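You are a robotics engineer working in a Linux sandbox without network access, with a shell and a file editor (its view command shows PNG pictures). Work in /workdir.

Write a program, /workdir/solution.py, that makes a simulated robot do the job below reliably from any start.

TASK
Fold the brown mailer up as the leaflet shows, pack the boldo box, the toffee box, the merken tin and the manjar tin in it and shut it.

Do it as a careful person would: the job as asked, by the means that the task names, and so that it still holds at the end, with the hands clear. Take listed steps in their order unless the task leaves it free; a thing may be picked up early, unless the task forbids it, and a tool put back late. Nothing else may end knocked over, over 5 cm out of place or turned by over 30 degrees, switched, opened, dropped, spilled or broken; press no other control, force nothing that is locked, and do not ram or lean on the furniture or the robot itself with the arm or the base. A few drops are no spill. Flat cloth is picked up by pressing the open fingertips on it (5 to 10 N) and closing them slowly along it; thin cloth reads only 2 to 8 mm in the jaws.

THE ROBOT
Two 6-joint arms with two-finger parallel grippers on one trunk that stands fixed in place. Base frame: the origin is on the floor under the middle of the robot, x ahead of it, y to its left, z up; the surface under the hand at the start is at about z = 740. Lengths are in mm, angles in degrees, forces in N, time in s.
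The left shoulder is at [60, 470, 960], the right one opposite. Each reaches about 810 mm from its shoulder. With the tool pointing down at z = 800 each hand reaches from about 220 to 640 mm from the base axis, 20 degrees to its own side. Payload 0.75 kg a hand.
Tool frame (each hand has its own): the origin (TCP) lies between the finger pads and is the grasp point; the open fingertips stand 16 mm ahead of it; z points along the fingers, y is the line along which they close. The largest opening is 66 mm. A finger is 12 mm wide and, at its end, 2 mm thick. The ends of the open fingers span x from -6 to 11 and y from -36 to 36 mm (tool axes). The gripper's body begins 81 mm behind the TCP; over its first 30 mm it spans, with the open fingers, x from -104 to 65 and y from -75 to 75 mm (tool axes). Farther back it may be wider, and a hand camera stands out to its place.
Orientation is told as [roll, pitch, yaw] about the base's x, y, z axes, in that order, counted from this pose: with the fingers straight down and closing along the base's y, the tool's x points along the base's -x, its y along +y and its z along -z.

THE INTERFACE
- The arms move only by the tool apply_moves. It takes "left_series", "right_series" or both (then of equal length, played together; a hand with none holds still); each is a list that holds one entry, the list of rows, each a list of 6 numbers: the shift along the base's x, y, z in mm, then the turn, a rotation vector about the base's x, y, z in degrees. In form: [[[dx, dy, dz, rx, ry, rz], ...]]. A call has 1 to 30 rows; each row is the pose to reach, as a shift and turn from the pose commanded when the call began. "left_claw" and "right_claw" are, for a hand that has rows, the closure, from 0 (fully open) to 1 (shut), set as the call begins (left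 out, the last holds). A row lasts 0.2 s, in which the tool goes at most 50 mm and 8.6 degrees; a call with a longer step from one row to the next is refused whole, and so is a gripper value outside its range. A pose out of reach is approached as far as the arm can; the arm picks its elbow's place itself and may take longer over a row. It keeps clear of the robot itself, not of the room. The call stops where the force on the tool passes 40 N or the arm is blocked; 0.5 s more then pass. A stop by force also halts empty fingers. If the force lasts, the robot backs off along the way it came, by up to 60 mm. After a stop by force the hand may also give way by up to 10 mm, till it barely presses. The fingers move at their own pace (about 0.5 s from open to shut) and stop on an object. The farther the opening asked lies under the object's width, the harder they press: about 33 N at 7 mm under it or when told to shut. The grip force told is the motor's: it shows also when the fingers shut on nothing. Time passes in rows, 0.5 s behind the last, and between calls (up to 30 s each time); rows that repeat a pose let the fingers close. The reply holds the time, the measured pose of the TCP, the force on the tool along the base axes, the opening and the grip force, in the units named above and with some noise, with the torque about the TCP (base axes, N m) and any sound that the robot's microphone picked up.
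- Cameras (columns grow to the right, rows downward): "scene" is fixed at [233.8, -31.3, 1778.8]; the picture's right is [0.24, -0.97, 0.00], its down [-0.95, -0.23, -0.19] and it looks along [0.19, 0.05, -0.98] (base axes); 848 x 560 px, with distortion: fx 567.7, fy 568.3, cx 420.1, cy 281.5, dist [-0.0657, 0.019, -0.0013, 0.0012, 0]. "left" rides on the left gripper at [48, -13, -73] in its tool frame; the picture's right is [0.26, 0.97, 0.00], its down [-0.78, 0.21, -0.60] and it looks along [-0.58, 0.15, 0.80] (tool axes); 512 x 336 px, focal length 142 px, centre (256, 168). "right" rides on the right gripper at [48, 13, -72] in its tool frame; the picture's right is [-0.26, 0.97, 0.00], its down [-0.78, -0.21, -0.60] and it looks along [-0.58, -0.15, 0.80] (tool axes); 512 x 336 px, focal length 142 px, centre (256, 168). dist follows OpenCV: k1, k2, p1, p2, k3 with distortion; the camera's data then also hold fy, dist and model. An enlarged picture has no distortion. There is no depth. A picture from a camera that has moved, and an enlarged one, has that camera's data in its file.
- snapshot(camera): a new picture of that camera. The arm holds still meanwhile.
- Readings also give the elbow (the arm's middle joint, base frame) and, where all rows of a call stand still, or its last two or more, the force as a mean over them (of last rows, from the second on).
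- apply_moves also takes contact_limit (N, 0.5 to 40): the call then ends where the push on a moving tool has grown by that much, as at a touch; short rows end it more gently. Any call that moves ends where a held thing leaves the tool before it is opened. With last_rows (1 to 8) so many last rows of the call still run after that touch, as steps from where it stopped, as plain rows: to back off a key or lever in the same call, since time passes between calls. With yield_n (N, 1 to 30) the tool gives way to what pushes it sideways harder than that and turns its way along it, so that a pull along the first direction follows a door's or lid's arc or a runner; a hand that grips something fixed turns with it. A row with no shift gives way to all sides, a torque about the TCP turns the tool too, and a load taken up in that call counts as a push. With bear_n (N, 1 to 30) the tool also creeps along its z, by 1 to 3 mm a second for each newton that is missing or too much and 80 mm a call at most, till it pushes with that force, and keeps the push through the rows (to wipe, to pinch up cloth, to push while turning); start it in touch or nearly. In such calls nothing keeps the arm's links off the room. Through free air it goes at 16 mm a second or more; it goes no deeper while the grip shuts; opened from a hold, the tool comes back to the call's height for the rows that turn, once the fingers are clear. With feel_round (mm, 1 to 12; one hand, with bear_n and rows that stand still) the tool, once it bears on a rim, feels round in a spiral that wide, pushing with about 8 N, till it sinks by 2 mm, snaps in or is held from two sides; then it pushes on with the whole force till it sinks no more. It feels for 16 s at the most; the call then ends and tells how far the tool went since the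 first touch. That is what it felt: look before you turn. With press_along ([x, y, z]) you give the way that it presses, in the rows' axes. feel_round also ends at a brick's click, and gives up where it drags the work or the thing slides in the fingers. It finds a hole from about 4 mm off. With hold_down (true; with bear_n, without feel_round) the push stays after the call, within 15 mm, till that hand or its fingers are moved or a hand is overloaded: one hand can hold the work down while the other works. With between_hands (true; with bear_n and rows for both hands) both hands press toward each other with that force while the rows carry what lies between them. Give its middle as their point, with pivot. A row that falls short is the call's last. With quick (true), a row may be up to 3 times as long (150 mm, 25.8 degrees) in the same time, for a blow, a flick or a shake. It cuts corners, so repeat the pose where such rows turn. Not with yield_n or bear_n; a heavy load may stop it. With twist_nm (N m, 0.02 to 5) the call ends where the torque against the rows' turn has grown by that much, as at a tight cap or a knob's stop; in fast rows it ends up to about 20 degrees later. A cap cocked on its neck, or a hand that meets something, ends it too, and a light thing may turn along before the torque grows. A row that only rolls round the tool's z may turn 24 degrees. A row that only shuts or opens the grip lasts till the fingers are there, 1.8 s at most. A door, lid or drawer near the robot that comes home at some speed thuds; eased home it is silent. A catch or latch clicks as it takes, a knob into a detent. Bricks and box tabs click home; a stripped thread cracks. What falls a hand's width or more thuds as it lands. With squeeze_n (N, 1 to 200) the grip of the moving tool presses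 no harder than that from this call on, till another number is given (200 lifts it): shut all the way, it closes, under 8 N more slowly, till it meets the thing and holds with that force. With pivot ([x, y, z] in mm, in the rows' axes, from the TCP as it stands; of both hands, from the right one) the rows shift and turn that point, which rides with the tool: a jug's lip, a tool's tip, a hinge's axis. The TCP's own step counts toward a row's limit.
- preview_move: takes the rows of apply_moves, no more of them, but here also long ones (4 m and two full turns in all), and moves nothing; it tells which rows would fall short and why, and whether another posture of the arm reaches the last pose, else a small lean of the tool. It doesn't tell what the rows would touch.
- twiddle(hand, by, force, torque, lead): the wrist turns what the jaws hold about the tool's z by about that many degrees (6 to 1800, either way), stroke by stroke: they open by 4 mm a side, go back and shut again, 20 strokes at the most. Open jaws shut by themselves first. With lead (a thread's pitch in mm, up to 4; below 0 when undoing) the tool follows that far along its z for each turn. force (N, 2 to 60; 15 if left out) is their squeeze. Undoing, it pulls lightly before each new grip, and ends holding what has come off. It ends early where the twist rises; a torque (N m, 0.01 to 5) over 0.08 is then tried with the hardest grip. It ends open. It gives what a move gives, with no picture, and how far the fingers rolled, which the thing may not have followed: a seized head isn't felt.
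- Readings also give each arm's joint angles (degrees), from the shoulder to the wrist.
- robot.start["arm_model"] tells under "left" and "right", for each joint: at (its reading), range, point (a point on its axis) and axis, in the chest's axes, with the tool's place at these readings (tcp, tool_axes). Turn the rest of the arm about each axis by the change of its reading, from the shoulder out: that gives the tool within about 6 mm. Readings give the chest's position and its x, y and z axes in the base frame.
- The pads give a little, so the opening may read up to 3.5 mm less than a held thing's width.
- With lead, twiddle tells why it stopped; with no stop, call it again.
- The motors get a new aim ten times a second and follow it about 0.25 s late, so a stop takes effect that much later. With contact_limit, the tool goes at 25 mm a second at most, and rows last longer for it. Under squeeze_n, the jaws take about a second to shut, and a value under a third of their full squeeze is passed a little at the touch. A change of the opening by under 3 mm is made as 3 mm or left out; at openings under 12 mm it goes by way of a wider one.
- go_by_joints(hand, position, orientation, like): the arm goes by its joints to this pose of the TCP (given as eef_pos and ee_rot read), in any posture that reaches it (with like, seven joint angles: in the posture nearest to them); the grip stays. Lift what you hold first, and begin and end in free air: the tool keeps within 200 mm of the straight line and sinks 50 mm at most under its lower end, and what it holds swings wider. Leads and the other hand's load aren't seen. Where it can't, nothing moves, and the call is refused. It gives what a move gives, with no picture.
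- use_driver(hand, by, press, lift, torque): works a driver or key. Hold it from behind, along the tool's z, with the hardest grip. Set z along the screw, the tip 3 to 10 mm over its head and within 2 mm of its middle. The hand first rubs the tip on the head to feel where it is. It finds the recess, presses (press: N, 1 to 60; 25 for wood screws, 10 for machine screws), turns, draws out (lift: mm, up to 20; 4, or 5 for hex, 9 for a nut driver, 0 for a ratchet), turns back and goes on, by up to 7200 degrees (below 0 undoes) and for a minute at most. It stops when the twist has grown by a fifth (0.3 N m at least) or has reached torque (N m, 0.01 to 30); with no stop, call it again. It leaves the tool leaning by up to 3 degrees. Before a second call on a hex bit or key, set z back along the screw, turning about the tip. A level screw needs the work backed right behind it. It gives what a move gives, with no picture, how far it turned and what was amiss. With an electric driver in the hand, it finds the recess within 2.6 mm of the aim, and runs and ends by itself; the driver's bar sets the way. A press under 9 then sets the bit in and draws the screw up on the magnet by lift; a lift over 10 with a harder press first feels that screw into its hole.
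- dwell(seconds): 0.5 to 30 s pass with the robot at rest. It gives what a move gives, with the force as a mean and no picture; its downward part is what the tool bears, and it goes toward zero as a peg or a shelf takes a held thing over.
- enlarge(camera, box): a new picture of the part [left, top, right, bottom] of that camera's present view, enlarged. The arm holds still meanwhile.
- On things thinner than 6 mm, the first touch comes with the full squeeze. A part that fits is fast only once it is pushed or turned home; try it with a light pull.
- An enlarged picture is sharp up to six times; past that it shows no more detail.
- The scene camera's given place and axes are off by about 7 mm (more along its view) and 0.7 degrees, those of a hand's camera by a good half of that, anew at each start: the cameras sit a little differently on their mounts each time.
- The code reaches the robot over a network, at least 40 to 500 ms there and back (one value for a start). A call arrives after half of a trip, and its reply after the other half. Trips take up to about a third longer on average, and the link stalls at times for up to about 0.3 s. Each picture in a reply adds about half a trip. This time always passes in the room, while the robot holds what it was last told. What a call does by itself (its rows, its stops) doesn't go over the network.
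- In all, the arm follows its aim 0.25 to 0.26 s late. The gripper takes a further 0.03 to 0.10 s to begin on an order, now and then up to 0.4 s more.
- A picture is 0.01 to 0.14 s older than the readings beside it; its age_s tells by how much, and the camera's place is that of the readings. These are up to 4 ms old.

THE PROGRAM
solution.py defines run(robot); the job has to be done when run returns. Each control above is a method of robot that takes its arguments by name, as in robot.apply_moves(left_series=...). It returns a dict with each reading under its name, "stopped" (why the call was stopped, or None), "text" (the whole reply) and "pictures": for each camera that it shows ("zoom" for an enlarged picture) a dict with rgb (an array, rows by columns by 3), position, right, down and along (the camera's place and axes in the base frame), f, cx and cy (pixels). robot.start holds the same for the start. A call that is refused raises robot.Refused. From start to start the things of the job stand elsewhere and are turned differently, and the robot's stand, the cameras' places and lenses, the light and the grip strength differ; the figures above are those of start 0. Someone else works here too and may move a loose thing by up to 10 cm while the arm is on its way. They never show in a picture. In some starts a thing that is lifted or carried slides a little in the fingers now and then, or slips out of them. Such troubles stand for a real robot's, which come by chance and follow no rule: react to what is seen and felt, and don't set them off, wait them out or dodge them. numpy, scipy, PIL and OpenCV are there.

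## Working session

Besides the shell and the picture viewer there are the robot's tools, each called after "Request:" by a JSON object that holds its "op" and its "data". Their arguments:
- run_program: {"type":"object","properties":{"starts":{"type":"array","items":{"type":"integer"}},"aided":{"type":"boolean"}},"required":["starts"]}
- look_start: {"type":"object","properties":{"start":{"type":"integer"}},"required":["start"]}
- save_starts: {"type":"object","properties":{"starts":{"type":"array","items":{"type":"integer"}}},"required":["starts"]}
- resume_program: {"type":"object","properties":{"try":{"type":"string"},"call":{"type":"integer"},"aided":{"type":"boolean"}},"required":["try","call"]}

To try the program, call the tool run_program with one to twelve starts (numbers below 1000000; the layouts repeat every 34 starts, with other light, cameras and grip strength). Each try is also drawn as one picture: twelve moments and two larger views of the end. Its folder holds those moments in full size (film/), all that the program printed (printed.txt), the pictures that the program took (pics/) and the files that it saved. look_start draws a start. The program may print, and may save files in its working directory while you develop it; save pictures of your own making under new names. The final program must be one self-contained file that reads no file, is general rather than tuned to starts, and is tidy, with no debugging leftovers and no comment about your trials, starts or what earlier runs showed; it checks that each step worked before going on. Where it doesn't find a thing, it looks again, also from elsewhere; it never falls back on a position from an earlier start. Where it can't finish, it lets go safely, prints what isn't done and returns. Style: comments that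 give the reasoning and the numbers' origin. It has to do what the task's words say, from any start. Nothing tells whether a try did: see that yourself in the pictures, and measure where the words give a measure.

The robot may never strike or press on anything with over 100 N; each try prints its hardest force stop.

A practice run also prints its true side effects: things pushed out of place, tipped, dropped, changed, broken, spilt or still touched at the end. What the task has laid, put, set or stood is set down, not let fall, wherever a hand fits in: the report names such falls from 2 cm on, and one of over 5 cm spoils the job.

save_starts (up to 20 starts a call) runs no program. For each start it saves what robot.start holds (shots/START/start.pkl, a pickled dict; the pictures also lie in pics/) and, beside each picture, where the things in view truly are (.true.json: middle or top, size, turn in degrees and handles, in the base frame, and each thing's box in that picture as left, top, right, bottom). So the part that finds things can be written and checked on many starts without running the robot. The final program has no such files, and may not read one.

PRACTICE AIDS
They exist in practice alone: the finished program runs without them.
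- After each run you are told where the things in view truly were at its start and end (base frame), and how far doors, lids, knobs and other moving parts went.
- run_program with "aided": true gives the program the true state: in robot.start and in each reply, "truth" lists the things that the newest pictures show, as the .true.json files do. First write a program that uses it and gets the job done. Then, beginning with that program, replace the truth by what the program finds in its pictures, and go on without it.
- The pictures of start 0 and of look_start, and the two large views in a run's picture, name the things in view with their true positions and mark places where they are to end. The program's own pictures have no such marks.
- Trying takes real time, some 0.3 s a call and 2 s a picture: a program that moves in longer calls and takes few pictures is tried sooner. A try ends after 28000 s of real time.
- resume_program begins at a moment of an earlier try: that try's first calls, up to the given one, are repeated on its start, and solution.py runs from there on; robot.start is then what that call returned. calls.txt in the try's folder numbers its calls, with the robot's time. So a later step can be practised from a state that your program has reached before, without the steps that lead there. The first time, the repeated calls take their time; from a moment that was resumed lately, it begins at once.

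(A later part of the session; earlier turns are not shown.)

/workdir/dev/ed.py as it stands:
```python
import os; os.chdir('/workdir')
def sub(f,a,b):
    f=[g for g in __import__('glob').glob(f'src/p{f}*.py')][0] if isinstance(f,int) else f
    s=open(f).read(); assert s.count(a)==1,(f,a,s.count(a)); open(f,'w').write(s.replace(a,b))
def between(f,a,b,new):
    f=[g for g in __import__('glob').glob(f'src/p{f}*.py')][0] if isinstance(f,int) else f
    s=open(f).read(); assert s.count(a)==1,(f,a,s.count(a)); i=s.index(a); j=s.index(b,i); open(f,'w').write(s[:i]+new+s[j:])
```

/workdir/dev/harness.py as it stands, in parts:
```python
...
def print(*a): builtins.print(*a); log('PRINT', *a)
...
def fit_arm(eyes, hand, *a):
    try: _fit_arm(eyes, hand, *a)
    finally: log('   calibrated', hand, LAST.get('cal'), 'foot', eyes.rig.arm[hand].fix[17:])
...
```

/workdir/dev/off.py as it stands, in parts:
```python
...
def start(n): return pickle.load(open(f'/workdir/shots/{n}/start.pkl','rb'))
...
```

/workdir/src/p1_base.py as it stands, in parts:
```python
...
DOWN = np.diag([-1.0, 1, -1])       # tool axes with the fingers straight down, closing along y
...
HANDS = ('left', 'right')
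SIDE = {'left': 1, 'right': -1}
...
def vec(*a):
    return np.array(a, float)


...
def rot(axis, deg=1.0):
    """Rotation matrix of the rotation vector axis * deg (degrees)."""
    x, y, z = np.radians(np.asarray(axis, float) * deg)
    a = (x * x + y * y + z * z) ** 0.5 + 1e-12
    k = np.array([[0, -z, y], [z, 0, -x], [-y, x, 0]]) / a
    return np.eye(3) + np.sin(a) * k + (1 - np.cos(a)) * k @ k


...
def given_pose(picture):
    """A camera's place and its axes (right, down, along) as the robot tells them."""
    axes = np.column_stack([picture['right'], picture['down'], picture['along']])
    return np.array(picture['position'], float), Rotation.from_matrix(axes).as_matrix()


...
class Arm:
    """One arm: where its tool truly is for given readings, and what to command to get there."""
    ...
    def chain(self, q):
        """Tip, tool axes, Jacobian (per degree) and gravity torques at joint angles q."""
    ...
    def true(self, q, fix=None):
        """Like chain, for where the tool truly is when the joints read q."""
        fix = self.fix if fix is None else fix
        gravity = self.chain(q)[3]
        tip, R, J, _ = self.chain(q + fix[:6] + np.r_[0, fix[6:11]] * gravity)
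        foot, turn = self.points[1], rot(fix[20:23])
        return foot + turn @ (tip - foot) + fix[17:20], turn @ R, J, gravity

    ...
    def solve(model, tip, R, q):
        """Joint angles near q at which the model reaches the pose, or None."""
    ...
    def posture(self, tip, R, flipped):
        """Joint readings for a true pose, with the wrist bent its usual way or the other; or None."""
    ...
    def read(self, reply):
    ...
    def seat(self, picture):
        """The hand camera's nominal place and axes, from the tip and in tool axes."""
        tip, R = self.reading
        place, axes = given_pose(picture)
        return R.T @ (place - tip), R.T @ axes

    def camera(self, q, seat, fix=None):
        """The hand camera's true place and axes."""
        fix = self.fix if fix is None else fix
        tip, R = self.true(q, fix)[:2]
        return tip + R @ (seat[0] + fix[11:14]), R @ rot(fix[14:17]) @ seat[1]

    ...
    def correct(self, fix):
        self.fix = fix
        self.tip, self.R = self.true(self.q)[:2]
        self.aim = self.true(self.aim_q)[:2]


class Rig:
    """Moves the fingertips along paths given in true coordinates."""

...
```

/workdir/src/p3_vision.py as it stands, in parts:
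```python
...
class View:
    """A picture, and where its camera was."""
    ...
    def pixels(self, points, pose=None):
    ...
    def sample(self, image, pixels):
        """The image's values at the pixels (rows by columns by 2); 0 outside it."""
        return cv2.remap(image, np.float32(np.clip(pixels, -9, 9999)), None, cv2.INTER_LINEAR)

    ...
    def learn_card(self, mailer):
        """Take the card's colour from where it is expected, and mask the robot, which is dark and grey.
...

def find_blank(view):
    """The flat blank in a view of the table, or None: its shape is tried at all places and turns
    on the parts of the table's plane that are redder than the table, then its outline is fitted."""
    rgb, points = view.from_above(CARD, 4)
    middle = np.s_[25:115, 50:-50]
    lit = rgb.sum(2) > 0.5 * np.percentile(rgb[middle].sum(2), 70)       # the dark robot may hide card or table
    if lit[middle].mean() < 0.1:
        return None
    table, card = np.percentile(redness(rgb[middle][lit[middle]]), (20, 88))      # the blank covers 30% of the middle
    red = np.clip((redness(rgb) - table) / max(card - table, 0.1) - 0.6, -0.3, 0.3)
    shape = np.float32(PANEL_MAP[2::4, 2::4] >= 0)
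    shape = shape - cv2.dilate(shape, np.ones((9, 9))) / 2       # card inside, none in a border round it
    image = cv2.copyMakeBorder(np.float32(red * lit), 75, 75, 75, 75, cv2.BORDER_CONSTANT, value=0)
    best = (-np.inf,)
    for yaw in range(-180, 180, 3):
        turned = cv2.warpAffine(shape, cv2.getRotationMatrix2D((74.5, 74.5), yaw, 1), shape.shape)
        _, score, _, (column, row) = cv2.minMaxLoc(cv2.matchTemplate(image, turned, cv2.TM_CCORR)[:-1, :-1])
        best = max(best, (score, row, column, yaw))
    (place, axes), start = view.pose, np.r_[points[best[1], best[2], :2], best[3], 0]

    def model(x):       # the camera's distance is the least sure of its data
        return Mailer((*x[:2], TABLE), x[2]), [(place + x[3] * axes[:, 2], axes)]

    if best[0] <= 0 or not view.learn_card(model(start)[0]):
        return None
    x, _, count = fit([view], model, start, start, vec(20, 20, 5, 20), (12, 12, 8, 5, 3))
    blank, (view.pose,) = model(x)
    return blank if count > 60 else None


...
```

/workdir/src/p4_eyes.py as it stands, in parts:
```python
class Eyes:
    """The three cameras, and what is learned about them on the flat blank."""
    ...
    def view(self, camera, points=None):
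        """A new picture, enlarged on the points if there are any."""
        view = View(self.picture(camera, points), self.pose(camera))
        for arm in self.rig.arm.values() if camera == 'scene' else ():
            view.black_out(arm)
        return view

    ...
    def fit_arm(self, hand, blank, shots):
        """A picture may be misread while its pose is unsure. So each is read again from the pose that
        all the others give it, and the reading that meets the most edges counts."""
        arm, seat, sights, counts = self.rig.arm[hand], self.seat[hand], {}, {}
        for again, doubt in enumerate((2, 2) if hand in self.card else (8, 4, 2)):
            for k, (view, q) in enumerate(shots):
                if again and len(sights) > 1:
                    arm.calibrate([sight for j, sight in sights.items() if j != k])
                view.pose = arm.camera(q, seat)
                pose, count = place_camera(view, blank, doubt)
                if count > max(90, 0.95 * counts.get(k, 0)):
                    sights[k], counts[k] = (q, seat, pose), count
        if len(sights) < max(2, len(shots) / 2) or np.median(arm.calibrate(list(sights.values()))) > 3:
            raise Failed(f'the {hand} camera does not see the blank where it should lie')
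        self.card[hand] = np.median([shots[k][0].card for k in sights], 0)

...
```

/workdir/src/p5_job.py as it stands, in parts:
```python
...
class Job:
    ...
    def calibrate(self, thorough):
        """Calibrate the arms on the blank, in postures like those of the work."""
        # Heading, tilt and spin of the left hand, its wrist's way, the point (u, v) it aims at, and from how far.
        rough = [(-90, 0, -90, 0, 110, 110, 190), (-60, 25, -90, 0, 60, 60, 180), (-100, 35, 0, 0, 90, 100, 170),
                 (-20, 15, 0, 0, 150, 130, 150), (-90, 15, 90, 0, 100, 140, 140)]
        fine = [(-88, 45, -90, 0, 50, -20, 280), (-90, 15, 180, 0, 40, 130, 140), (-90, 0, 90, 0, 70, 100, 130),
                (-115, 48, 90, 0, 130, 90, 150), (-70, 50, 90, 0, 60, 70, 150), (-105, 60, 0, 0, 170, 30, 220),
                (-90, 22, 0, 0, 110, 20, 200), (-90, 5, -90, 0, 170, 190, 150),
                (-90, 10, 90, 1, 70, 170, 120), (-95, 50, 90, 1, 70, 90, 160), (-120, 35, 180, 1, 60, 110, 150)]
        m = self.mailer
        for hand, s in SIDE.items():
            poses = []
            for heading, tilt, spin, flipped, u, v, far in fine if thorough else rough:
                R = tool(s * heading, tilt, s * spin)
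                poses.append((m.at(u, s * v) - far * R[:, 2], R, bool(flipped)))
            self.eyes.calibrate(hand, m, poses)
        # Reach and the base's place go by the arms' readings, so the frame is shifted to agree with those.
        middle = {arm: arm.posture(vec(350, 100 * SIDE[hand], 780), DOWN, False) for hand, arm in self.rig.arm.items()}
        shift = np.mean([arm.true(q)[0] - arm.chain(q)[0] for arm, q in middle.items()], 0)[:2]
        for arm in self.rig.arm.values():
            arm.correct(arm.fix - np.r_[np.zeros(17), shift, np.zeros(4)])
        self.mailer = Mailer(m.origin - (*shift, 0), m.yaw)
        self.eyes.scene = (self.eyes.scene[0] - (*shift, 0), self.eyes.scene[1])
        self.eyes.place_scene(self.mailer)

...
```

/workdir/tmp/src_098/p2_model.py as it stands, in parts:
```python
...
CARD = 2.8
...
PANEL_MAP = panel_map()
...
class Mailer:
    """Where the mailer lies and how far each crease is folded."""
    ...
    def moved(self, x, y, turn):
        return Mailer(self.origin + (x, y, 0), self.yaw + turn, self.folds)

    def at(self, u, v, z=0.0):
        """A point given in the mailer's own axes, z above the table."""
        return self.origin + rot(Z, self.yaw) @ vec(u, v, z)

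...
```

Request:
{"op": "run_program", "data": {"starts": [112,257,205,121,31,113], "aided": true}}

```text
start 112: the program ran to its end; ended at 1698 s after 835 calls; force stops 0; side effects: none; picture: runs/102_start112/film.png
truly, at the start (base frame, mm): brown mailer middle [362.0, -86.0, 741.0], turned -60.0 degrees; boldo box middle [335.0, 170.0, 755.0], turned 2.0 degrees; brown mailer inside top [366.0, -84.0, 743.0], turned -60.0 degrees; toffee box middle [419.0, 192.0, 751.0], turned 97.0 degrees; merken tin middle [310.0, -313.0, 755.0], turned -71.0 degrees; manjar tin middle [546.0, -286.0, 755.0], turned 173.0 degrees; brown mailer right inner wall middle [461.0, -258.0, 741.0], turned to 0.0 degrees (shut 90.0, open 0.0); brown mailer right wall top middle [445.0, -230.0, 741.0], turned to 0.0 degrees (shut 90.0, open 0.0); brown mailer right front ear middle [351.0, -236.0, 741.0], turned to -0.0 degrees (shut 90.0, open 0.0); brown mailer left back ear middle [374.0, 65.0, 741.0], turned to 0.0 degrees (shut 90.0, open 0.0); brown mailer right outer wall middle [428.0, -201.0, 741.0], turned to -0.0 degrees (shut 90.0, open 0.0); brown mailer left outer wall middle [296.0, 30.0, 741.0], turned to -0.0 degrees (shut 90.0, open 0.0); brown mailer left wall top middle [280.0, 59.0, 741.0], turned to 0.0 degrees (shut 90.0, open 0.0); brown mailer left inner wall middle [264.0, 87.0, 741.0], turned to 0.0 degrees (shut 90.0, open 0.0); brown mailer left lid wing middle [455.0, 98.0, 741.0], turned to 0.0 degrees (shut 90.0, open 0.0); brown mailer right back ear middle [498.0, -152.0, 741.0], turned to 0.0 degrees (shut 90.0, open 0.0)
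truly, at the end (base frame, mm): brown mailer middle [401.0, -7.0, 741.0], turned -86.0 degrees; boldo box middle [402.0, 11.0, 758.0], turned -176.0 degrees; brown mailer right wall top middle [409.0, -107.0, 801.0], turned to 82.7 degrees (shut 90.0, open 0.0); brown mailer left wall top middle [393.0, 93.0, 801.0], turned to 83.5 degrees (shut 90.0, open 0.0); brown mailer right lid wing middle [409.0, -98.0, 776.0], turned to 91.4 degrees (shut 90.0, open 0.0); brown mailer right outer wall middle [409.0, -110.0, 771.0], turned to 89.6 degrees (shut 90.0, open 0.0); brown mailer right front ear middle [377.0, -110.0, 770.0], turned to 89.5 degrees (shut 90.0, open 0.0); brown mailer right inner wall middle [409.0, -103.0, 772.0], turned to 96.5 degrees (shut 90.0, open 0.0); brown mailer left outer wall middle [393.0, 96.0, 771.0], turned to 89.6 degrees (shut 90.0, open 0.0); brown mailer left lid wing middle [394.0, 84.0, 777.0], turned to 90.8 degrees (shut 90.0, open 0.0); brown mailer left inner wall middle [394.0, 89.0, 772.0], turned to 95.7 degrees (shut 90.0, open 0.0); brown mailer left front ear middle [362.0, 90.0, 770.0], turned to 89.5 degrees (shut 90.0, open 0.0); brown mailer lid middle [401.0, -7.0, 798.0], turned to 91.1 degrees (shut 90.0, open 0.0); brown mailer front wall middle [344.0, -12.0, 771.0], turned to 89.1 degrees (shut 90.0, open 0.0); brown mailer tuck flap middle [347.0, -11.0, 770.0], turned to 88.5 degrees (shut 90.0, open 0.0); brown mailer back wall middle [457.0, -3.0, 771.0], turned to 91.3 degrees (shut 90.0, open 0.0)
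truly, parts that move: brown mailer right inner wall turns from 90 (shut) to 0 (open) degrees: 0 at the start, 0 to 106.6 on the way, 96.5 at the end; brown mailer right wall top turns from 90 (shut) to 0 (open) degrees: 0 at the start, -0.5 to 135 on the way, 82.7 at the end; brown mailer right front ear turns from 90 (shut) to 0 (open) degrees: -0 at the start, -1.3 to 131.2 on the way, 89.5 at the end; brown mailer left back ear turns from 90 (shut) to 0 (open) degrees: 0 at the start, -1.2 to 137.6 on the way, 89.5 at the end; brown mailer right outer wall turns from 90 (shut) to 0 (open) degrees: -0 at the start, -0.1 to 89.8 on the way, 89.6 at the end; brown mailer left outer wall turns from 90 (shut) to 0 (open) degrees: -0 at the start, -0.6 to 90.3 on the way, 89.6 at the end; brown mailer left wall top turns from 90 (shut) to 0 (open) degrees: 0 at the start, -0.2 to 134 on the way, 83.5 at the end; brown mailer left inner wall turns from 90 (shut) to 0 (open) degrees: 0 at the start, 0 to 108.5 on the way, 95.7 at the end
The mailer is folded, packed and shut.

start 257: the program ran to its end; ended at 1704 s after 850 calls; force stops 0; side effects: none; picture: runs/102_start257/film.png
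truly, at the start (base frame, mm): brown mailer middle [359.0, -94.0, 741.0], turned -60.0 degrees; boldo box middle [315.0, 292.0, 755.0], turned 10.0 degrees; brown mailer inside top [363.0, -92.0, 743.0], turned -60.0 degrees; toffee box middle [426.0, 164.0, 751.0], turned -170.0 degrees; merken tin middle [311.0, -391.0, 755.0], turned -29.0 degrees; manjar tin middle [578.0, -286.0, 755.0], turned -179.0 degrees; brown mailer left inner wall middle [261.0, 78.0, 741.0], turned to 0.0 degrees (shut 90.0, open 0.0); brown mailer left wall top middle [277.0, 50.0, 741.0], turned to 0.0 degrees (shut 90.0, open 0.0); brown mailer left outer wall middle [293.0, 22.0, 741.0], turned to -0.0 degrees (shut 90.0, open 0.0); brown mailer left back ear middle [371.0, 57.0, 741.0], turned to 0.0 degrees (shut 90.0, open 0.0); brown mailer left front ear middle [224.0, -27.0, 741.0], turned to -0.0 degrees (shut 90.0, open 0.0); brown mailer right inner wall middle [458.0, -266.0, 741.0], turned to 0.0 degrees (shut 90.0, open 0.0); brown mailer right front ear middle [348.0, -244.0, 741.0], turned to -0.0 degrees (shut 90.0, open 0.0); brown mailer right wall top middle [442.0, -238.0, 741.0], turned to 0.0 degrees (shut 90.0, open 0.0); brown mailer right outer wall middle [425.0, -209.0, 741.0], turned to -0.0 degrees (shut 90.0, open 0.0); brown mailer left lid wing middle [451.0, 90.0, 741.0], turned to 0.0 degrees (shut 90.0, open 0.0)
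truly, at the end (base frame, mm): brown mailer middle [399.0, 2.0, 741.0], turned -85.0 degrees; boldo box middle [401.0, 20.0, 758.0], turned 4.0 degrees; brown mailer left wall top middle [390.0, 102.0, 801.0], turned to 85.9 degrees (shut 90.0, open 0.0); brown mailer right wall top middle [407.0, -97.0, 801.0], turned to 81.0 degrees (shut 90.0, open 0.0); brown mailer left lid wing middle [391.0, 93.0, 777.0], turned to 92.5 degrees (shut 90.0, open 0.0); brown mailer left outer wall middle [390.0, 106.0, 771.0], turned to 89.5 degrees (shut 90.0, open 0.0); brown mailer left inner wall middle [390.0, 98.0, 772.0], turned to 93.4 degrees (shut 90.0, open 0.0); brown mailer right lid wing middle [407.0, -89.0, 776.0], turned to 89.6 degrees (shut 90.0, open 0.0); brown mailer right outer wall middle [408.0, -101.0, 771.0], turned to 89.6 degrees (shut 90.0, open 0.0); brown mailer right front ear middle [376.0, -100.0, 770.0], turned to 89.5 degrees (shut 90.0, open 0.0); brown mailer left front ear middle [358.0, 99.0, 770.0], turned to 89.5 degrees (shut 90.0, open 0.0); brown mailer lid middle [399.0, 2.0, 798.0], turned to 91.1 degrees (shut 90.0, open 0.0); brown mailer front wall middle [342.0, -3.0, 771.0], turned to 89.1 degrees (shut 90.0, open 0.0); brown mailer tuck flap middle [345.0, -2.0, 770.0], turned to 88.4 degrees (shut 90.0, open 0.0); brown mailer back wall middle [454.0, 7.0, 771.0], turned to 91.3 degrees (shut 90.0, open 0.0); leaflet middle [756.0, -89.0, 873.0], turned -87.0 degrees
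truly, parts that move: brown mailer left inner wall turns from 90 (shut) to 0 (open) degrees: 0 at the start, 0 to 99.2 on the way, 93.4 at the end; brown mailer left wall top turns from 90 (shut) to 0 (open) degrees: 0 at the start, -0.3 to 132.1 on the way, 85.9 at the end; brown mailer left outer wall turns from 90 (shut) to 0 (open) degrees: -0 at the start, -0.9 to 90.4 on the way, 89.5 at the end; brown mailer left back ear turns from 90 (shut) to 0 (open) degrees: 0 at the start, -1.1 to 135 on the way, 89.5 at the end; brown mailer left front ear turns from 90 (shut) to 0 (open) degrees: -0 at the start, -0.6 to 132 on the way, 89.5 at the end; brown mailer right inner wall turns from 90 (shut) to 0 (open) degrees: 0 at the start, -0.7 to 108.5 on the way, 98.2 at the end; brown mailer right front ear turns from 90 (shut) to 0 (open) degrees: -0 at the start, -1.2 to 132.3 on the way, 89.5 at the end; brown mailer right wall top turns from 90 (shut) to 0 (open) degrees: 0 at the start, -0.5 to 132.2 on the way, 81 at the end
The mailer is folded, packed and shut.

start 205: the program ran to its end; ended at 2019 s after 848 calls; force stops 0; side effects: none; picture: runs/102_start205/film.png
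truly, at the start (base frame, mm): brown mailer middle [333.0, -65.0, 741.0], turned -81.0 degrees; boldo box middle [368.0, 284.0, 755.0], turned -32.0 degrees; brown mailer inside top [337.0, -65.0, 743.0], turned -81.0 degrees; toffee box middle [501.0, 174.0, 751.0], turned -113.0 degrees; merken tin middle [282.0, -374.0, 755.0], turned 11.0 degrees; manjar tin middle [609.0, -241.0, 755.0], turned -136.0 degrees; brown mailer left outer wall middle [311.0, 66.0, 741.0], turned to -0.0 degrees (shut 90.0, open 0.0); brown mailer left back ear middle [396.0, 72.0, 741.0], turned to 0.0 degrees (shut 90.0, open 0.0); brown mailer left wall top middle [306.0, 98.0, 741.0], turned to 0.0 degrees (shut 90.0, open 0.0); brown mailer left inner wall middle [300.0, 130.0, 741.0], turned to 0.0 degrees (shut 90.0, open 0.0); brown mailer left front ear middle [229.0, 44.0, 741.0], turned to -0.0 degrees (shut 90.0, open 0.0); brown mailer right wall top middle [360.0, -229.0, 741.0], turned to 0.0 degrees (shut 90.0, open 0.0); brown mailer right inner wall middle [365.0, -261.0, 741.0], turned to 0.0 degrees (shut 90.0, open 0.0); brown mailer right outer wall middle [354.0, -197.0, 741.0], turned to -0.0 degrees (shut 90.0, open 0.0); brown mailer left lid wing middle [483.0, 75.0, 741.0], turned to 0.0 degrees (shut 90.0, open 0.0); brown mailer back wall middle [418.0, -51.0, 741.0], turned to -0.0 degrees (shut 90.0, open 0.0)
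truly, at the end (base frame, mm): brown mailer middle [395.0, -5.0, 741.0], turned -82.0 degrees; boldo box middle [397.0, 13.0, 758.0], turned -171.0 degrees; brown mailer right wall top middle [409.0, -104.0, 801.0], turned to 83.7 degrees (shut 90.0, open 0.0); brown mailer left wall top middle [380.0, 94.0, 801.0], turned to 84.1 degrees (shut 90.0, open 0.0); brown mailer right front ear middle [378.0, -109.0, 770.0], turned to 89.5 degrees (shut 90.0, open 0.0); brown mailer right lid wing middle [409.0, -96.0, 776.0], turned to 91.3 degrees (shut 90.0, open 0.0); brown mailer right outer wall middle [410.0, -108.0, 771.0], turned to 89.6 degrees (shut 90.0, open 0.0); brown mailer right inner wall middle [409.0, -101.0, 772.0], turned to 95.6 degrees (shut 90.0, open 0.0); brown mailer left outer wall middle [380.0, 97.0, 771.0], turned to 89.6 degrees (shut 90.0, open 0.0); brown mailer left lid wing middle [382.0, 85.0, 777.0], turned to 91.9 degrees (shut 90.0, open 0.0); brown mailer left inner wall middle [381.0, 90.0, 772.0], turned to 95.2 degrees (shut 90.0, open 0.0); brown mailer left front ear middle [348.0, 89.0, 770.0], turned to 89.5 degrees (shut 90.0, open 0.0); brown mailer lid middle [395.0, -5.0, 798.0], turned to 91.1 degrees (shut 90.0, open 0.0); brown mailer front wall middle [338.0, -14.0, 771.0], turned to 89.1 degrees (shut 90.0, open 0.0); brown mailer tuck flap middle [341.0, -13.0, 770.0], turned to 88.4 degrees (shut 90.0, open 0.0); brown mailer back wall middle [450.0, 3.0, 771.0], turned to 91.3 degrees (shut 90.0, open 0.0)
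truly, parts that move: brown mailer left outer wall turns from 90 (shut) to 0 (open) degrees: -0 at the start, -0.6 to 90.1 on the way, 89.6 at the end; brown mailer left back ear turns from 90 (shut) to 0 (open) degrees: 0 at the start, -0.6 to 137.2 on the way, 89.5 at the end; brown mailer left wall top turns from 90 (shut) to 0 (open) degrees: 0 at the start, -0.4 to 135.3 on the way, 84.1 at the end; brown mailer left inner wall turns from 90 (shut) to 0 (open) degrees: 0 at the start, 0 to 103.6 on the way, 95.2 at the end; brown mailer left front ear turns from 90 (shut) to 0 (open) degrees: -0 at the start, -0.5 to 132.2 on the way, 89.5 at the end; brown mailer right wall top turns from 90 (shut) to 0 (open) degrees: 0 at the start, -0.4 to 134.5 on the way, 83.7 at the end; brown mailer right inner wall turns from 90 (shut) to 0 (open) degrees: 0 at the start, -0.1 to 106.2 on the way, 95.6 at the end; brown mailer right outer wall turns from 90 (shut) to 0 (open) degrees: -0 at the start, -0 to 89.8 on the way, 89.6 at the end
The mailer is folded, packed and shut.

start 121: the program ran to its end; ended at 87 s after 43 calls; force stops 0; side effects: none; picture: runs/102_start121/film.png
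truly, at the start (base frame, mm): brown mailer middle [359.0, -94.0, 741.0], turned -60.0 degrees; boldo box middle [315.0, 292.0, 755.0], turned 10.0 degrees; brown mailer inside top [363.0, -92.0, 743.0], turned -60.0 degrees; toffee box middle [426.0, 164.0, 751.0], turned -170.0 degrees; merken tin middle [311.0, -391.0, 755.0], turned -29.0 degrees; manjar tin middle [578.0, -286.0, 755.0], turned -179.0 degrees; brown mailer left back ear middle [371.0, 57.0, 741.0], turned to 0.0 degrees (shut 90.0, open 0.0); brown mailer left outer wall middle [293.0, 22.0, 741.0], turned to -0.0 degrees (shut 90.0, open 0.0); brown mailer left wall top middle [277.0, 50.0, 741.0], turned to 0.0 degrees (shut 90.0, open 0.0); brown mailer left inner wall middle [261.0, 78.0, 741.0], turned to 0.0 degrees (shut 90.0, open 0.0); brown mailer left lid wing middle [451.0, 90.0, 741.0], turned to 0.0 degrees (shut 90.0, open 0.0); brown mailer back wall middle [434.0, -51.0, 741.0], turned to -0.0 degrees (shut 90.0, open 0.0); brown mailer left front ear middle [224.0, -27.0, 741.0], turned to -0.0 degrees (shut 90.0, open 0.0); brown mailer lid middle [507.0, -9.0, 741.0], turned to -0.0 degrees (shut 90.0, open 0.0); brown mailer right front ear middle [348.0, -244.0, 741.0], turned to -0.0 degrees (shut 90.0, open 0.0); brown mailer front wall middle [285.0, -136.0, 741.0], turned to 0.0 degrees (shut 90.0, open 0.0)
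truly, at the end (base frame, mm): brown mailer middle [359.0, -94.0, 741.0], turned -60.0 degrees; boldo box middle [315.0, 292.0, 755.0], turned 10.0 degrees; brown mailer inside top [363.0, -92.0, 743.0], turned -60.0 degrees; toffee box middle [426.0, 164.0, 751.0], turned -170.0 degrees; merken tin middle [311.0, -391.0, 755.0], turned -29.0 degrees; manjar tin middle [578.0, -286.0, 755.0], turned -179.0 degrees; brown mailer right front ear middle [348.0, -244.0, 741.0], turned to -0.0 degrees (shut 90.0, open 0.0); brown mailer right outer wall middle [425.0, -209.0, 741.0], turned to -0.0 degrees (shut 90.0, open 0.0); brown mailer right wall top middle [442.0, -238.0, 741.0], turned to 0.0 degrees (shut 90.0, open 0.0); brown mailer right inner wall middle [458.0, -266.0, 741.0], turned to 0.0 degrees (shut 90.0, open 0.0); brown mailer front wall middle [285.0, -136.0, 741.0], turned to 0.0 degrees (shut 90.0, open 0.0); brown mailer left lid wing middle [451.0, 90.0, 741.0], turned to 0.0 degrees (shut 90.0, open 0.0); brown mailer right back ear middle [495.0, -160.0, 741.0], turned to 0.0 degrees (shut 90.0, open 0.0); brown mailer left back ear middle [371.0, 57.0, 741.0], turned to 0.0 degrees (shut 90.0, open 0.0); brown mailer left inner wall middle [261.0, 78.0, 741.0], turned to 0.0 degrees (shut 90.0, open 0.0); brown mailer left wall top middle [277.0, 50.0, 741.0], turned to 0.0 degrees (shut 90.0, open 0.0)
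truly, parts that move: brown mailer left back ear turns from 90 (shut) to 0 (open) degrees: 0 at the start, 0 to 0 on the way, 0 at the end; brown mailer left outer wall turns from 90 (shut) to 0 (open) degrees: -0 at the start, -0 to -0 on the way, -0 at the end; brown mailer left wall top turns from 90 (shut) to 0 (open) degrees: 0 at the start, 0 to 0 on the way, 0 at the end; brown mailer left inner wall turns from 90 (shut) to 0 (open) degrees: 0 at the start, 0 to 0 on the way, 0 at the end; brown mailer left lid wing turns from 90 (shut) to 0 (open) degrees: 0 at the start, 0 to 0 on the way, 0 at the end; brown mailer back wall turns from 90 (shut) to 0 (open) degrees: -0 at the start, -0 to -0 on the way, -0 at the end; brown mailer left front ear turns from 90 (shut) to 0 (open) degrees: -0 at the start, -0 to -0 on the way, -0 at the end; brown mailer lid turns from 90 (shut) to 0 (open) degrees: -0 at the start, -0 to -0 on the way, -0 at the end
Not done: making room, and all after it (the right camera does not see the blank where it should lie).

start 31: the program ran to its end; ended at 1904 s after 868 calls; force stops 0; side effects: none; picture: runs/102_start31/film.png
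truly, at the start (base frame, mm): brown mailer middle [244.0, -64.0, 741.0], turned -91.0 degrees; boldo box middle [412.0, 409.0, 755.0], turned -82.0 degrees; brown mailer inside top [248.0, -64.0, 743.0], turned -91.0 degrees; toffee box middle [428.0, 292.0, 751.0], turned -88.0 degrees; merken tin middle [404.0, -356.0, 755.0], turned 148.0 degrees; manjar tin middle [507.0, -235.0, 755.0], turned 123.0 degrees; brown mailer left back ear middle [331.0, 59.0, 741.0], turned to 0.0 degrees (shut 90.0, open 0.0); brown mailer left wall top middle [248.0, 102.0, 741.0], turned to 0.0 degrees (shut 90.0, open 0.0); brown mailer left outer wall middle [247.0, 69.0, 741.0], turned to -0.0 degrees (shut 90.0, open 0.0); brown mailer left inner wall middle [248.0, 134.0, 741.0], turned to 0.0 degrees (shut 90.0, open 0.0); brown mailer left lid wing middle [418.0, 46.0, 741.0], turned to 0.0 degrees (shut 90.0, open 0.0); brown mailer back wall middle [330.0, -66.0, 741.0], turned to -0.0 degrees (shut 90.0, open 0.0); brown mailer left front ear middle [162.0, 63.0, 741.0], turned to -0.0 degrees (shut 90.0, open 0.0); brown mailer lid middle [414.0, -68.0, 741.0], turned to -0.0 degrees (shut 90.0, open 0.0); brown mailer right outer wall middle [241.0, -197.0, 741.0], turned to -0.0 degrees (shut 90.0, open 0.0); brown mailer right back ear middle [326.0, -191.0, 741.0], turned to 0.0 degrees (shut 90.0, open 0.0)
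truly, at the end (base frame, mm): brown mailer middle [406.0, -4.0, 741.0], turned -86.0 degrees; boldo box middle [406.0, 13.0, 758.0], turned -177.0 degrees; brown mailer right wall top middle [413.0, -104.0, 801.0], turned to 82.0 degrees (shut 90.0, open 0.0); brown mailer left wall top middle [399.0, 96.0, 801.0], turned to 83.4 degrees (shut 90.0, open 0.0); brown mailer right lid wing middle [413.0, -95.0, 777.0], turned to 92.3 degrees (shut 90.0, open 0.0); brown mailer right front ear middle [381.0, -106.0, 770.0], turned to 89.5 degrees (shut 90.0, open 0.0); brown mailer right outer wall middle [413.0, -107.0, 771.0], turned to 89.6 degrees (shut 90.0, open 0.0); brown mailer right inner wall middle [413.0, -100.0, 772.0], turned to 97.2 degrees (shut 90.0, open 0.0); brown mailer left lid wing middle [400.0, 87.0, 777.0], turned to 90.9 degrees (shut 90.0, open 0.0); brown mailer left outer wall middle [399.0, 99.0, 771.0], turned to 89.6 degrees (shut 90.0, open 0.0); brown mailer left inner wall middle [399.0, 92.0, 772.0], turned to 95.9 degrees (shut 90.0, open 0.0); brown mailer left front ear middle [367.0, 94.0, 770.0], turned to 89.5 degrees (shut 90.0, open 0.0); brown mailer right back ear middle [444.0, -102.0, 769.0], turned to 89.5 degrees (shut 90.0, open 0.0); brown mailer lid middle [406.0, -4.0, 798.0], turned to 91.1 degrees (shut 90.0, open 0.0); brown mailer front wall middle [349.0, -8.0, 771.0], turned to 89.1 degrees (shut 90.0, open 0.0); brown mailer tuck flap middle [352.0, -8.0, 770.0], turned to 88.4 degrees (shut 90.0, open 0.0)
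truly, parts that move: brown mailer left back ear turns from 90 (shut) to 0 (open) degrees: 0 at the start, -1.2 to 136.5 on the way, 89.5 at the end; brown mailer left wall top turns from 90 (shut) to 0 (open) degrees: 0 at the start, -0.4 to 132 on the way, 83.4 at the end; brown mailer left outer wall turns from 90 (shut) to 0 (open) degrees: -0 at the start, -1.3 to 90 on the way, 89.6 at the end; brown mailer left inner wall turns from 90 (shut) to 0 (open) degrees: 0 at the start, -0.1 to 109.4 on the way, 95.9 at the end; brown mailer left lid wing turns from 90 (shut) to 0 (open) degrees: 0 at the start, 0 to 152 on the way, 90.9 at the end; brown mailer back wall turns from 90 (shut) to 0 (open) degrees: -0 at the start, -0 to 137.1 on the way, 91.3 at the end; brown mailer left front ear turns from 90 (shut) to 0 (open) degrees: -0 at the start, -0.8 to 133.3 on the way, 89.5 at the end; brown mailer lid turns from 90 (shut) to 0 (open) degrees: -0 at the start, -1.4 to 91.1 on the way, 91.1 at the end
The mailer is folded, packed and shut.

start 113: the program ran to its end; ended at 1758 s after 858 calls; force stops 0; side effects: none; picture: runs/102_start113/film.png
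truly, at the start (base frame, mm): brown mailer middle [384.0, 99.0, 741.0], turned -67.0 degrees; boldo box middle [526.0, 422.0, 755.0], turned 37.0 degrees; brown mailer inside top [387.0, 101.0, 743.0], turned -67.0 degrees; toffee box middle [656.0, 379.0, 751.0], turned -144.0 degrees; merken tin middle [498.0, -167.0, 755.0], turned 143.0 degrees; manjar tin middle [478.0, -317.0, 755.0], turned 85.0 degrees; brown mailer right front ear middle [354.0, -49.0, 741.0], turned to -0.0 degrees (shut 90.0, open 0.0); brown mailer right outer wall middle [435.0, -23.0, 741.0], turned to -0.0 degrees (shut 90.0, open 0.0); brown mailer right wall top middle [448.0, -53.0, 741.0], turned to 0.0 degrees (shut 90.0, open 0.0); brown mailer right inner wall middle [461.0, -83.0, 741.0], turned to 0.0 degrees (shut 90.0, open 0.0); brown mailer front wall middle [305.0, 66.0, 741.0], turned to 0.0 degrees (shut 90.0, open 0.0); brown mailer left wall top middle [319.0, 252.0, 741.0], turned to 0.0 degrees (shut 90.0, open 0.0); brown mailer left inner wall middle [306.0, 282.0, 741.0], turned to 0.0 degrees (shut 90.0, open 0.0); brown mailer left outer wall middle [332.0, 222.0, 741.0], turned to -0.0 degrees (shut 90.0, open 0.0); brown mailer left back ear middle [413.0, 247.0, 741.0], turned to 0.0 degrees (shut 90.0, open 0.0); brown mailer right back ear middle [510.0, 18.0, 741.0], turned to 0.0 degrees (shut 90.0, open 0.0)
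truly, at the end (base frame, mm): brown mailer middle [399.0, 3.0, 741.0], turned -87.0 degrees; boldo box middle [397.0, 18.0, 758.0], turned 4.0 degrees; brown mailer left wall top middle [394.0, 103.0, 801.0], turned to 85.3 degrees (shut 90.0, open 0.0); brown mailer right wall top middle [404.0, -97.0, 801.0], turned to 81.2 degrees (shut 90.0, open 0.0); brown mailer left lid wing middle [395.0, 95.0, 777.0], turned to 91.0 degrees (shut 90.0, open 0.0); brown mailer left outer wall middle [394.0, 106.0, 771.0], turned to 89.5 degrees (shut 90.0, open 0.0); brown mailer left inner wall middle [394.0, 99.0, 772.0], turned to 93.9 degrees (shut 90.0, open 0.0); brown mailer left front ear middle [362.0, 101.0, 770.0], turned to 89.5 degrees (shut 90.0, open 0.0); brown mailer right lid wing middle [404.0, -89.0, 776.0], turned to 89.6 degrees (shut 90.0, open 0.0); brown mailer right outer wall middle [404.0, -100.0, 771.0], turned to 89.6 degrees (shut 90.0, open 0.0); brown mailer right front ear middle [372.0, -99.0, 770.0], turned to 89.5 degrees (shut 90.0, open 0.0); brown mailer right inner wall middle [403.0, -93.0, 773.0], turned to 98.0 degrees (shut 90.0, open 0.0); brown mailer lid middle [399.0, 3.0, 798.0], turned to 91.1 degrees (shut 90.0, open 0.0); brown mailer front wall middle [342.0, 0.0, 771.0], turned to 89.1 degrees (shut 90.0, open 0.0); brown mailer tuck flap middle [345.0, 0.0, 770.0], turned to 88.5 degrees (shut 90.0, open 0.0); brown mailer back wall middle [455.0, 6.0, 771.0], turned to 91.3 degrees (shut 90.0, open 0.0)
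truly, parts that move: brown mailer right front ear turns from 90 (shut) to 0 (open) degrees: -0 at the start, -1.3 to 131.4 on the way, 89.5 at the end; brown mailer right outer wall turns from 90 (shut) to 0 (open) degrees: -0 at the start, -0 to 89.9 on the way, 89.6 at the end; brown mailer right wall top turns from 90 (shut) to 0 (open) degrees: 0 at the start, -0.4 to 132.3 on the way, 81.2 at the end; brown mailer right inner wall turns from 90 (shut) to 0 (open) degrees: 0 at the start, 0 to 107.2 on the way, 98 at the end; brown mailer front wall turns from 90 (shut) to 0 (open) degrees: 0 at the start, 0 to 136.6 on the way, 89.1 at the end; brown mailer left wall top turns from 90 (shut) to 0 (open) degrees: 0 at the start, -0.5 to 133.4 on the way, 85.3 at the end; brown mailer left inner wall turns from 90 (shut) to 0 (open) degrees: 0 at the start, 0 to 110.1 on the way, 93.9 at the end; brown mailer left outer wall turns from 90 (shut) to 0 (open) degrees: -0 at the start, -1 to 90.3 on the way, 89.5 at the end
The mailer is folded, packed and shut.
```

```bash
cd /workdir; cat runs/102_start121/log.txt; ls runs/102_start121/pics | grep png; grep -h "calibrated\|frame:" runs/102_start{112,257,205,31,113}/log.txt | cut -c1-150; python3 - <<'E'
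from PIL import Image
import glob
fs=sorted(glob.glob('runs/102_start121/pics/*.png'))[3:]
im=Image.new('RGB',(4*420,3*276))
for k,f in enumerate(fs[:12]): im.paste(Image.open(f).resize((420,276)),(k%4*420,k//4*276))
im.save('tmp/cams.png')
E
```

```text
=== making room: call 0, t 0, real 0
   frame: mailer off by [-15.9  31.5] -0.4
[3] GOOD toffee box hand (array([412.8, 192.1, 751. ]), 9, (0, 1, 2)) miss 1.6 true [411.9 195.1 751. ] -170 tilt 0 
[3] GOOD boldo box hand (array([302.9, 319.9, 755. ]), 10, (0, 1, 2)) miss 1.2 true [301.7 323.8 755. ] 10 tilt 0 
[3] GOOD manjar tin hand (array([ 552.3, -241.3,  755. ]), 163, (0, 1, 2)) miss 2.7 true [ 560.9 -255.9  755. ] -179 tilt 0 
[3] GOOD merken tin hand (array([ 287.1, -343.1,  755. ]), 162, (0, 1, 2)) miss 2.8 true [ 293.2 -359.2  755. ] -29 tilt 0 
   calibrated left [0.6 0.7 0.8 0.5 1.6] foot [-16.3  25.6  -7.   -0.4  -0.6   0.1]
   calibrated right [0.6 0.7 0.8 0.5 1.6] foot [0. 0. 0. 0. 0. 0.]
PRINT Not done: making room, and all after it (the right camera does not see the blank where it should lie).
000_left.png
000_right.png
000_scene.png
003_scene.png
005_left.png
010_left.png
016_left.png
021_left.png
026_left.png
033_right.png
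038_right.png
043_right.png
048_right.png
054_right.png
   frame: mailer off by [9.8 6.2] -0.3
   calibrated left [0.3 0.9 0.4 0.9 1. ] foot [13.   0.5 -6.5 -0.4 -0.2  0.2]
   calibrated right [0.5 0.8 0.6 0.6] foot [ 7.2  7.  -5.   0.4 -0.3 -0.2]
   frame: mailer off by [-0.8 -0.4] -0.2
   calibrated left [0.7 0.6 0.7 0.6 1.1 1.7 0.5 0.6 0.3 1. ] foot [ 3.5 -2.3 -3.6 -0.2 -0.   0.1]
   calibrated right [0.8 0.8 0.8 0.9 0.5 0.9 0.8 0.9 0.6] foot [-0.7  1.4 -3.1  0.2 -0.1 -0.2]
   frame: mailer off by [-0.4 -1. ] -0.1
   frame: mailer off by [-26.  -13.9] 0.3
   calibrated left [0.4 0.4 0.7 0.4 0.5] foot [-31.4 -19.   -3.4  -0.   -0.6   0.2]
   calibrated right [0.4 0.9 0.5 0.7 0.4] foot [-19.8 -17.1  -5.3   0.3  -0.2  -0. ]
   frame: mailer off by [0.6 2.7] 0.4
   calibrated left [0.7 0.5 0.6 1.2 1.  0.6 1.  1.4 0.6 0.5 0.6] foot [-7.5 -3.2 -2.3 -0.1 -0.3  0.2]
   calibrated right [0.9 1.2 0.7 0.5 1.  0.3 0.6 0.9 0.6 0.5] foot [ 7.3  0.8 -1.1  0.1  0.1 -0.1]
   frame: mailer off by [-0.1  2.1] 0.5
   frame: mailer off by [7.9 2.2] -0.4
   calibrated left [0.5 0.5 0.4 0.7 0.4] foot [12.7 -0.  -5.2 -0.3 -0.3 -0. ]
   calibrated right [0.7 0.6 1.1 0.7 0.3] foot [ 9.1 -1.2 -0.8  0.1 -0.1 -0.3]
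   frame: mailer off by [0.1 3.8] -0.4
   calibrated left [0.9 0.6 0.8 1.1 1.  3.3 2.1 2.1 0.8 1.1 1.1] foot [ 2.2  2.4 -3.3 -0.2  0.2 -0.1]
   calibrated right [0.9 0.4 0.7 1.  1.1 1.4 1.  1.2 0.9] foot [ 0.5  5.3 -0.7  0.4  0.1 -0.4]
   frame: mailer off by [0.3 3.4] -0.4
   frame: mailer off by [ 5.5 -8.2] 0.2
   calibrated left [0.8 0.6 1.6 0.5 0.8] foot [  1.1 -11.9  -4.6  -0.3  -0.5  -0. ]
   calibrated right [0.4 0.6 0.4 0.5 0.7] foot [ 9.6 -5.2  0.1  0.2 -0.3  0. ]
   frame: mailer off by [0.4 2.8] 0.1
   calibrated left [0.6 0.5 0.9 1.7 1.2 0.8 0.5 0.6 0.7 0.5] foot [-9.  -2.2 -1.9 -0.3 -0.4  0. ]
   calibrated right [1.2 0.8 0.4 0.8 1.4 0.7 1.8 1.3 1.2 0.8] foot [-0.6  6.4 -0.6  0.1 -0.1 -0.1]
   frame: mailer off by [0.5 2. ] 0.1
   frame: mailer off by [-8.4 -3.8] 0.1
   calibrated left [0.3 0.5 0.4 0.7] foot [-10.5  -7.5  -2.1  -0.1  -0.5   0.1]
   calibrated right [0.1 0.1] foot [-11.   -5.5  -3.7  -0.2  -0.1   0.1]
   frame: mailer off by [ 0.7 -1.8] 0.1
   calibrated left [1.1 0.6 0.6 0.6 1.1 1.2 0.5 1.1 1.  0.7 1.3] foot [-0.9 -4.8 -1.9 -0.2 -0.2  0.1]
   calibrated right [1.5 0.5 0.4 0.4 1.2 0.4 1.3 0.9 1.  0.8] foot [-5.7 -1.  -0.9  0.  -0.3 -0.1]
   frame: mailer off by [ 1.8 -2.5] 0.1
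```

View /workdir/tmp/cams.png

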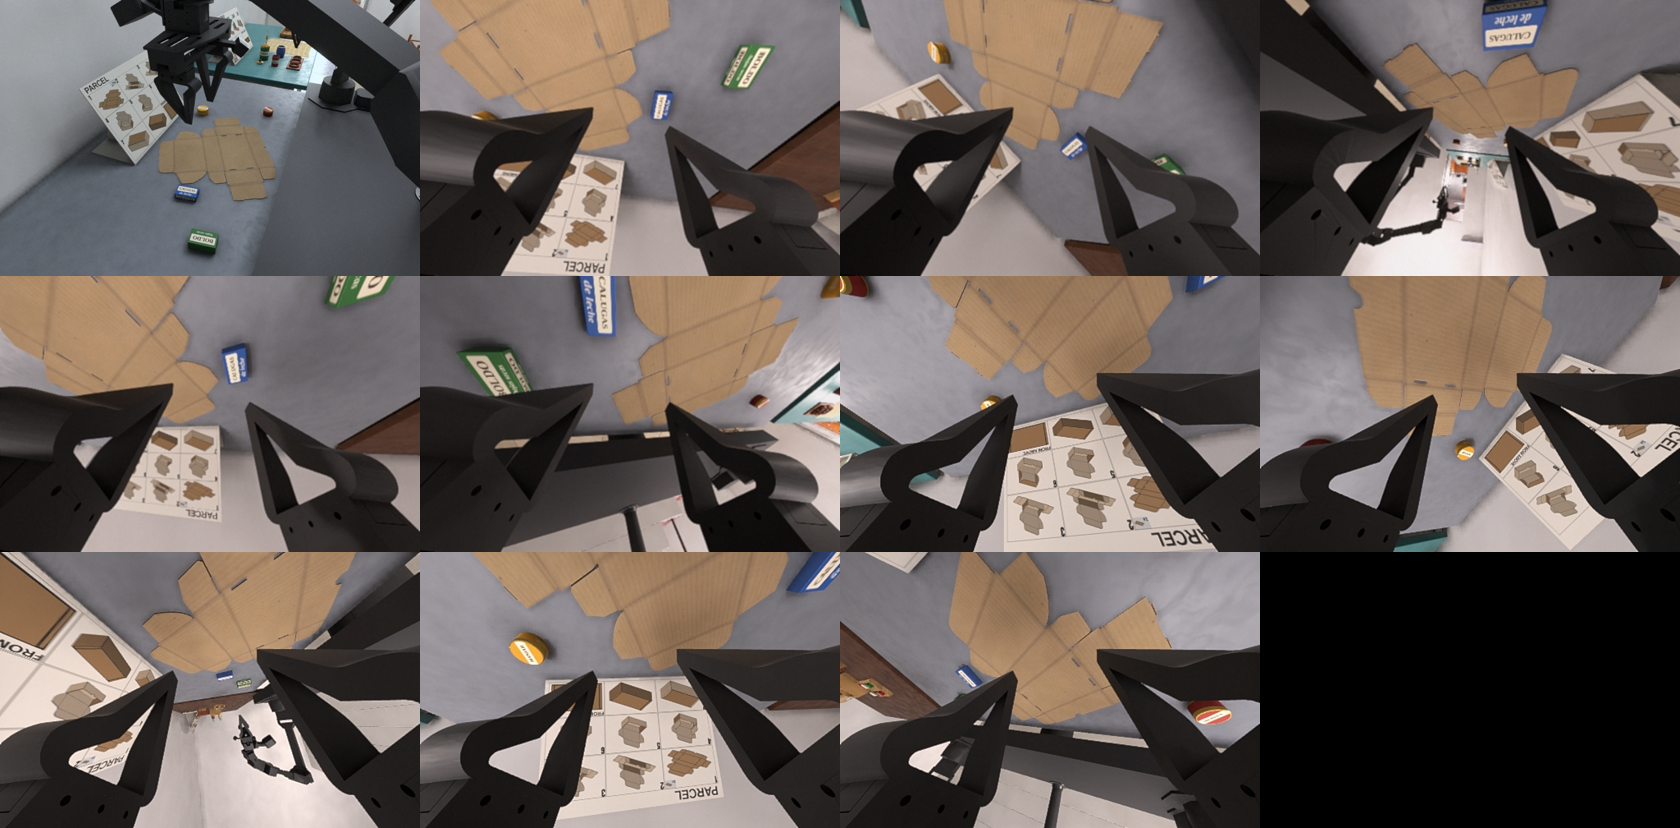

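```bash
cd /workdir/dev && python3 - <<'E'
exec(open('/workdir/dev/ed.py').read())
sub(3,'''def find_blank(view):''','''def blank_offset(views, blank):
    """The level shift, of up to 64 mm either way, that puts the most of the blank on card in the views."""
    grid = 10 * np.argwhere(PANEL_MAP[::10, ::10] >= 0) - 300
    points = blank.at(0, 0, CARD) + np.c_[grid, np.zeros(len(grid))] @ rot(Z, blank.yaw).T
    shifts = np.array([(x, y, 0) for x in range(-64, 65, 8) for y in range(-64, 65, 8)])
    scores = [view.sample(view.cardness, view.pixels(points + shifts[:, None])).sum(1) for view in views if view.learn_card(blank)]
    return shifts[np.argmax(np.sum(scores, 0))]


def find_blank(view):''')
sub(4,'''        for again, doubt in enumerate((2, 2) if hand in self.card else (8, 4, 2)):
''','''        first = hand not in self.card
        if first:       # a slanting scene camera may have placed the blank 40 mm off
            arm.move_foot(-blank_offset([view for view, _ in shots], blank))
        for again, doubt in enumerate((8, 4, 2) if first else (2, 2)):
''')
sub(1,'''        self.aim = self.true(self.aim_q)[:2]
''','''        self.aim = self.true(self.aim_q)[:2]

    def move_foot(self, shift):
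        self.correct(self.fix + np.r_[np.zeros(17), shift, np.zeros(3)])
''')
sub(5,'''for arm, q in middle.items()], 0)[:2]
        for arm in self.rig.arm.values():
            arm.correct(arm.fix - np.r_[np.zeros(17), shift, np.zeros(4)])
        self.mailer = Mailer(m.origin - (*shift, 0), m.yaw)
        self.eyes.scene = (self.eyes.scene[0] - (*shift, 0), self.eyes.scene[1])
''','''for arm, q in middle.items()], 0) * (1, 1, 0)
        for arm in self.rig.arm.values():
            arm.move_foot(-shift)
        for good in self.goods.values():
            good.centre -= shift
        self.mailer = Mailer(m.origin - shift, m.yaw)
        self.eyes.scene = (self.eyes.scene[0] - shift, self.eyes.scene[1])
''')
E
cat > caloff2.py <<'E'
"""first calibration offline, with the blank misplaced"""
exec(open('/workdir/dev/off.py').read()); import json,sys,re,types
from PIL import Image
from multiprocessing import Pool
st=start(112)
def load(f): p=json.load(open(f[:-4]+'.json')); p['rgb']=np.array(Image.open(f).convert('RGB')); return p
def one(a):
    r,mode=a; fs=sorted(glob.glob(r+'/pics/*.png'))[3:]; sc=[f for f in fs if 'scene' in f]
    k0=[i for i,f in enumerate(fs) if 'scene' not in f][0]; blank=find_blank(View(load(fs[k0-1])))
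    seq=[]
    for f in fs[k0:]:
        h='left' if 'left' in f else 'right' if 'right' in f else None
        if h is None or (h=='left' and seq and seq[-1][0]=='right'): break
        seq.append((h,f))
    out=[]; rng=np.random.default_rng(int(r.split('start')[1]))
    for size in (0,45):
        ang=rng.uniform(0,6.3); d=size*vec(np.cos(ang),np.sin(ang)); b=blank.moved(*d,0)
        for h in HANDS:
            arm=Arm(h,st); seat=arm.seat(st['pictures'][h]); shots=[]
            for hh,f in seq:
                if hh!=h: continue
                p=load(f); P,A=given_pose(p); R=A@seat[1].T; tip=P-R@seat[0]
                q=arm.solve(arm.chain,tip,R,arm.posture(tip,R,False) if arm.posture(tip,R,False) is not None else arm.zero)
                shots.append((View(p,arm.camera(q,seat)),q))
            e=Eyes.__new__(Eyes); e.rig=types.SimpleNamespace(arm={h:arm}); e.seat={h:seat}; e.card={}
            n=[]; c=arm.calibrate
            def cal(s): n.append(len(s)); return c(s)
            arm.calibrate=cal
            if mode=='old': globals()['blank_offset']=lambda v,b: np.zeros(3)
            try: e.fit_arm(h,b,shots); ok=''
            except Failed: ok='FAIL'
            q=arm.posture(vec(350,100*SIDE[h],780),DOWN,False); s=arm.true(q)[0]-arm.chain(q)[0]-(*d,0)
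            out.append(f'{h[0]}{size} {n[-1] if n else 0}/{len(shots)} {np.round(s).astype(int)}{ok}')
    return r[14:]+' '+' | '.join(out)
if __name__=='__main__':
    cv2.setNumThreads(1)
    with Pool(2) as P:
        for l in P.imap(one,[(r,sys.argv[2]) for g in sys.argv[1].split(',') for r in sorted(glob.glob(f'/workdir/runs/{g}*')) if r[-12:]!='098_start112']): print(l,flush=True)
E
time OMP_NUM_THREADS=1 timeout 280 python3 caloff2.py 102 old; time OMP_NUM_THREADS=1 timeout 280 python3 caloff2.py 102 new
```

```text
102_start112 l0 5/5 [11  6 -4] | r0 4/4 [ 8  7 -2] | l45 0/5 [-29  41  -3]FAIL | r45 0/4 [-29  33  -3]FAIL
102_start113 l0 4/4 [-8 -5 -3] | r0 2/2 [-10   1  -2] | l45 0/4 [-29 -33  -3]FAIL | r45 2/2 [-10  -1  -2]
102_start121 l0 5/5 [-14  26  -5] | r0 5/5 [-17  28  -2] | l45 0/5 [ 10 -39  -3]FAIL | r45 0/5 [ 10 -47  -3]FAIL
102_start205 l0 5/5 [10  0 -2] | r0 5/5 [ 7 -2  0] | l45 0/5 [ -9 -41  -3]FAIL | r45 0/5 [ -9 -49  -3]FAIL
102_start257 l0 5/5 [-27 -17  -3] | r0 5/5 [-25 -16  -2] | l45 0/5 [-29  41  -3]FAIL | r45 5/5 [-25 -16  -2]
102_start31 l0 5/5 [  4 -14  -2] | r0 5/5 [ 6 -8 -1] | l45 0/5 [-44 -15  -3]FAIL | r45 0/5 [-44 -23  -3]FAIL
102_start112 l0 5/5 [11  6 -4] | r0 4/4 [ 9  7 -2] | l45 5/5 [11  6 -4] | r45 4/4 [ 9  9 -2]
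102_start113 l0 4/4 [-8 -5 -3] | r0 2/2 [-11   1  -2] | l45 4/4 [-7 -6 -3] | r45 2/2 [-10  -1  -2]
102_start121 l0 5/5 [-15  27  -5] | r0 5/5 [-17  28  -2] | l45 5/5 [-15  27  -4] | r45 5/5 [-17  28  -2]
102_start205 l0 5/5 [10  0 -3] | r0 5/5 [ 7 -2  1] | l45 5/5 [10  0 -3] | r45 5/5 [ 7 -1  0]
102_start257 l0 5/5 [-27 -17  -3] | r0 5/5 [-25 -16  -2] | l45 5/5 [-28 -17  -2] | r45 5/5 [-25 -16  -3]
102_start31 l0 5/5 [  4 -14  -2] | r0 5/5 [ 6 -8 -1] | l45 5/5 [  4 -14  -3] | r45 5/5 [ 6 -8 -1]
real	0m29.008s
user	0m53.780s
sys	0m0.330s

real	0m40.078s
user	1m13.394s
sys	0m0.686s
```

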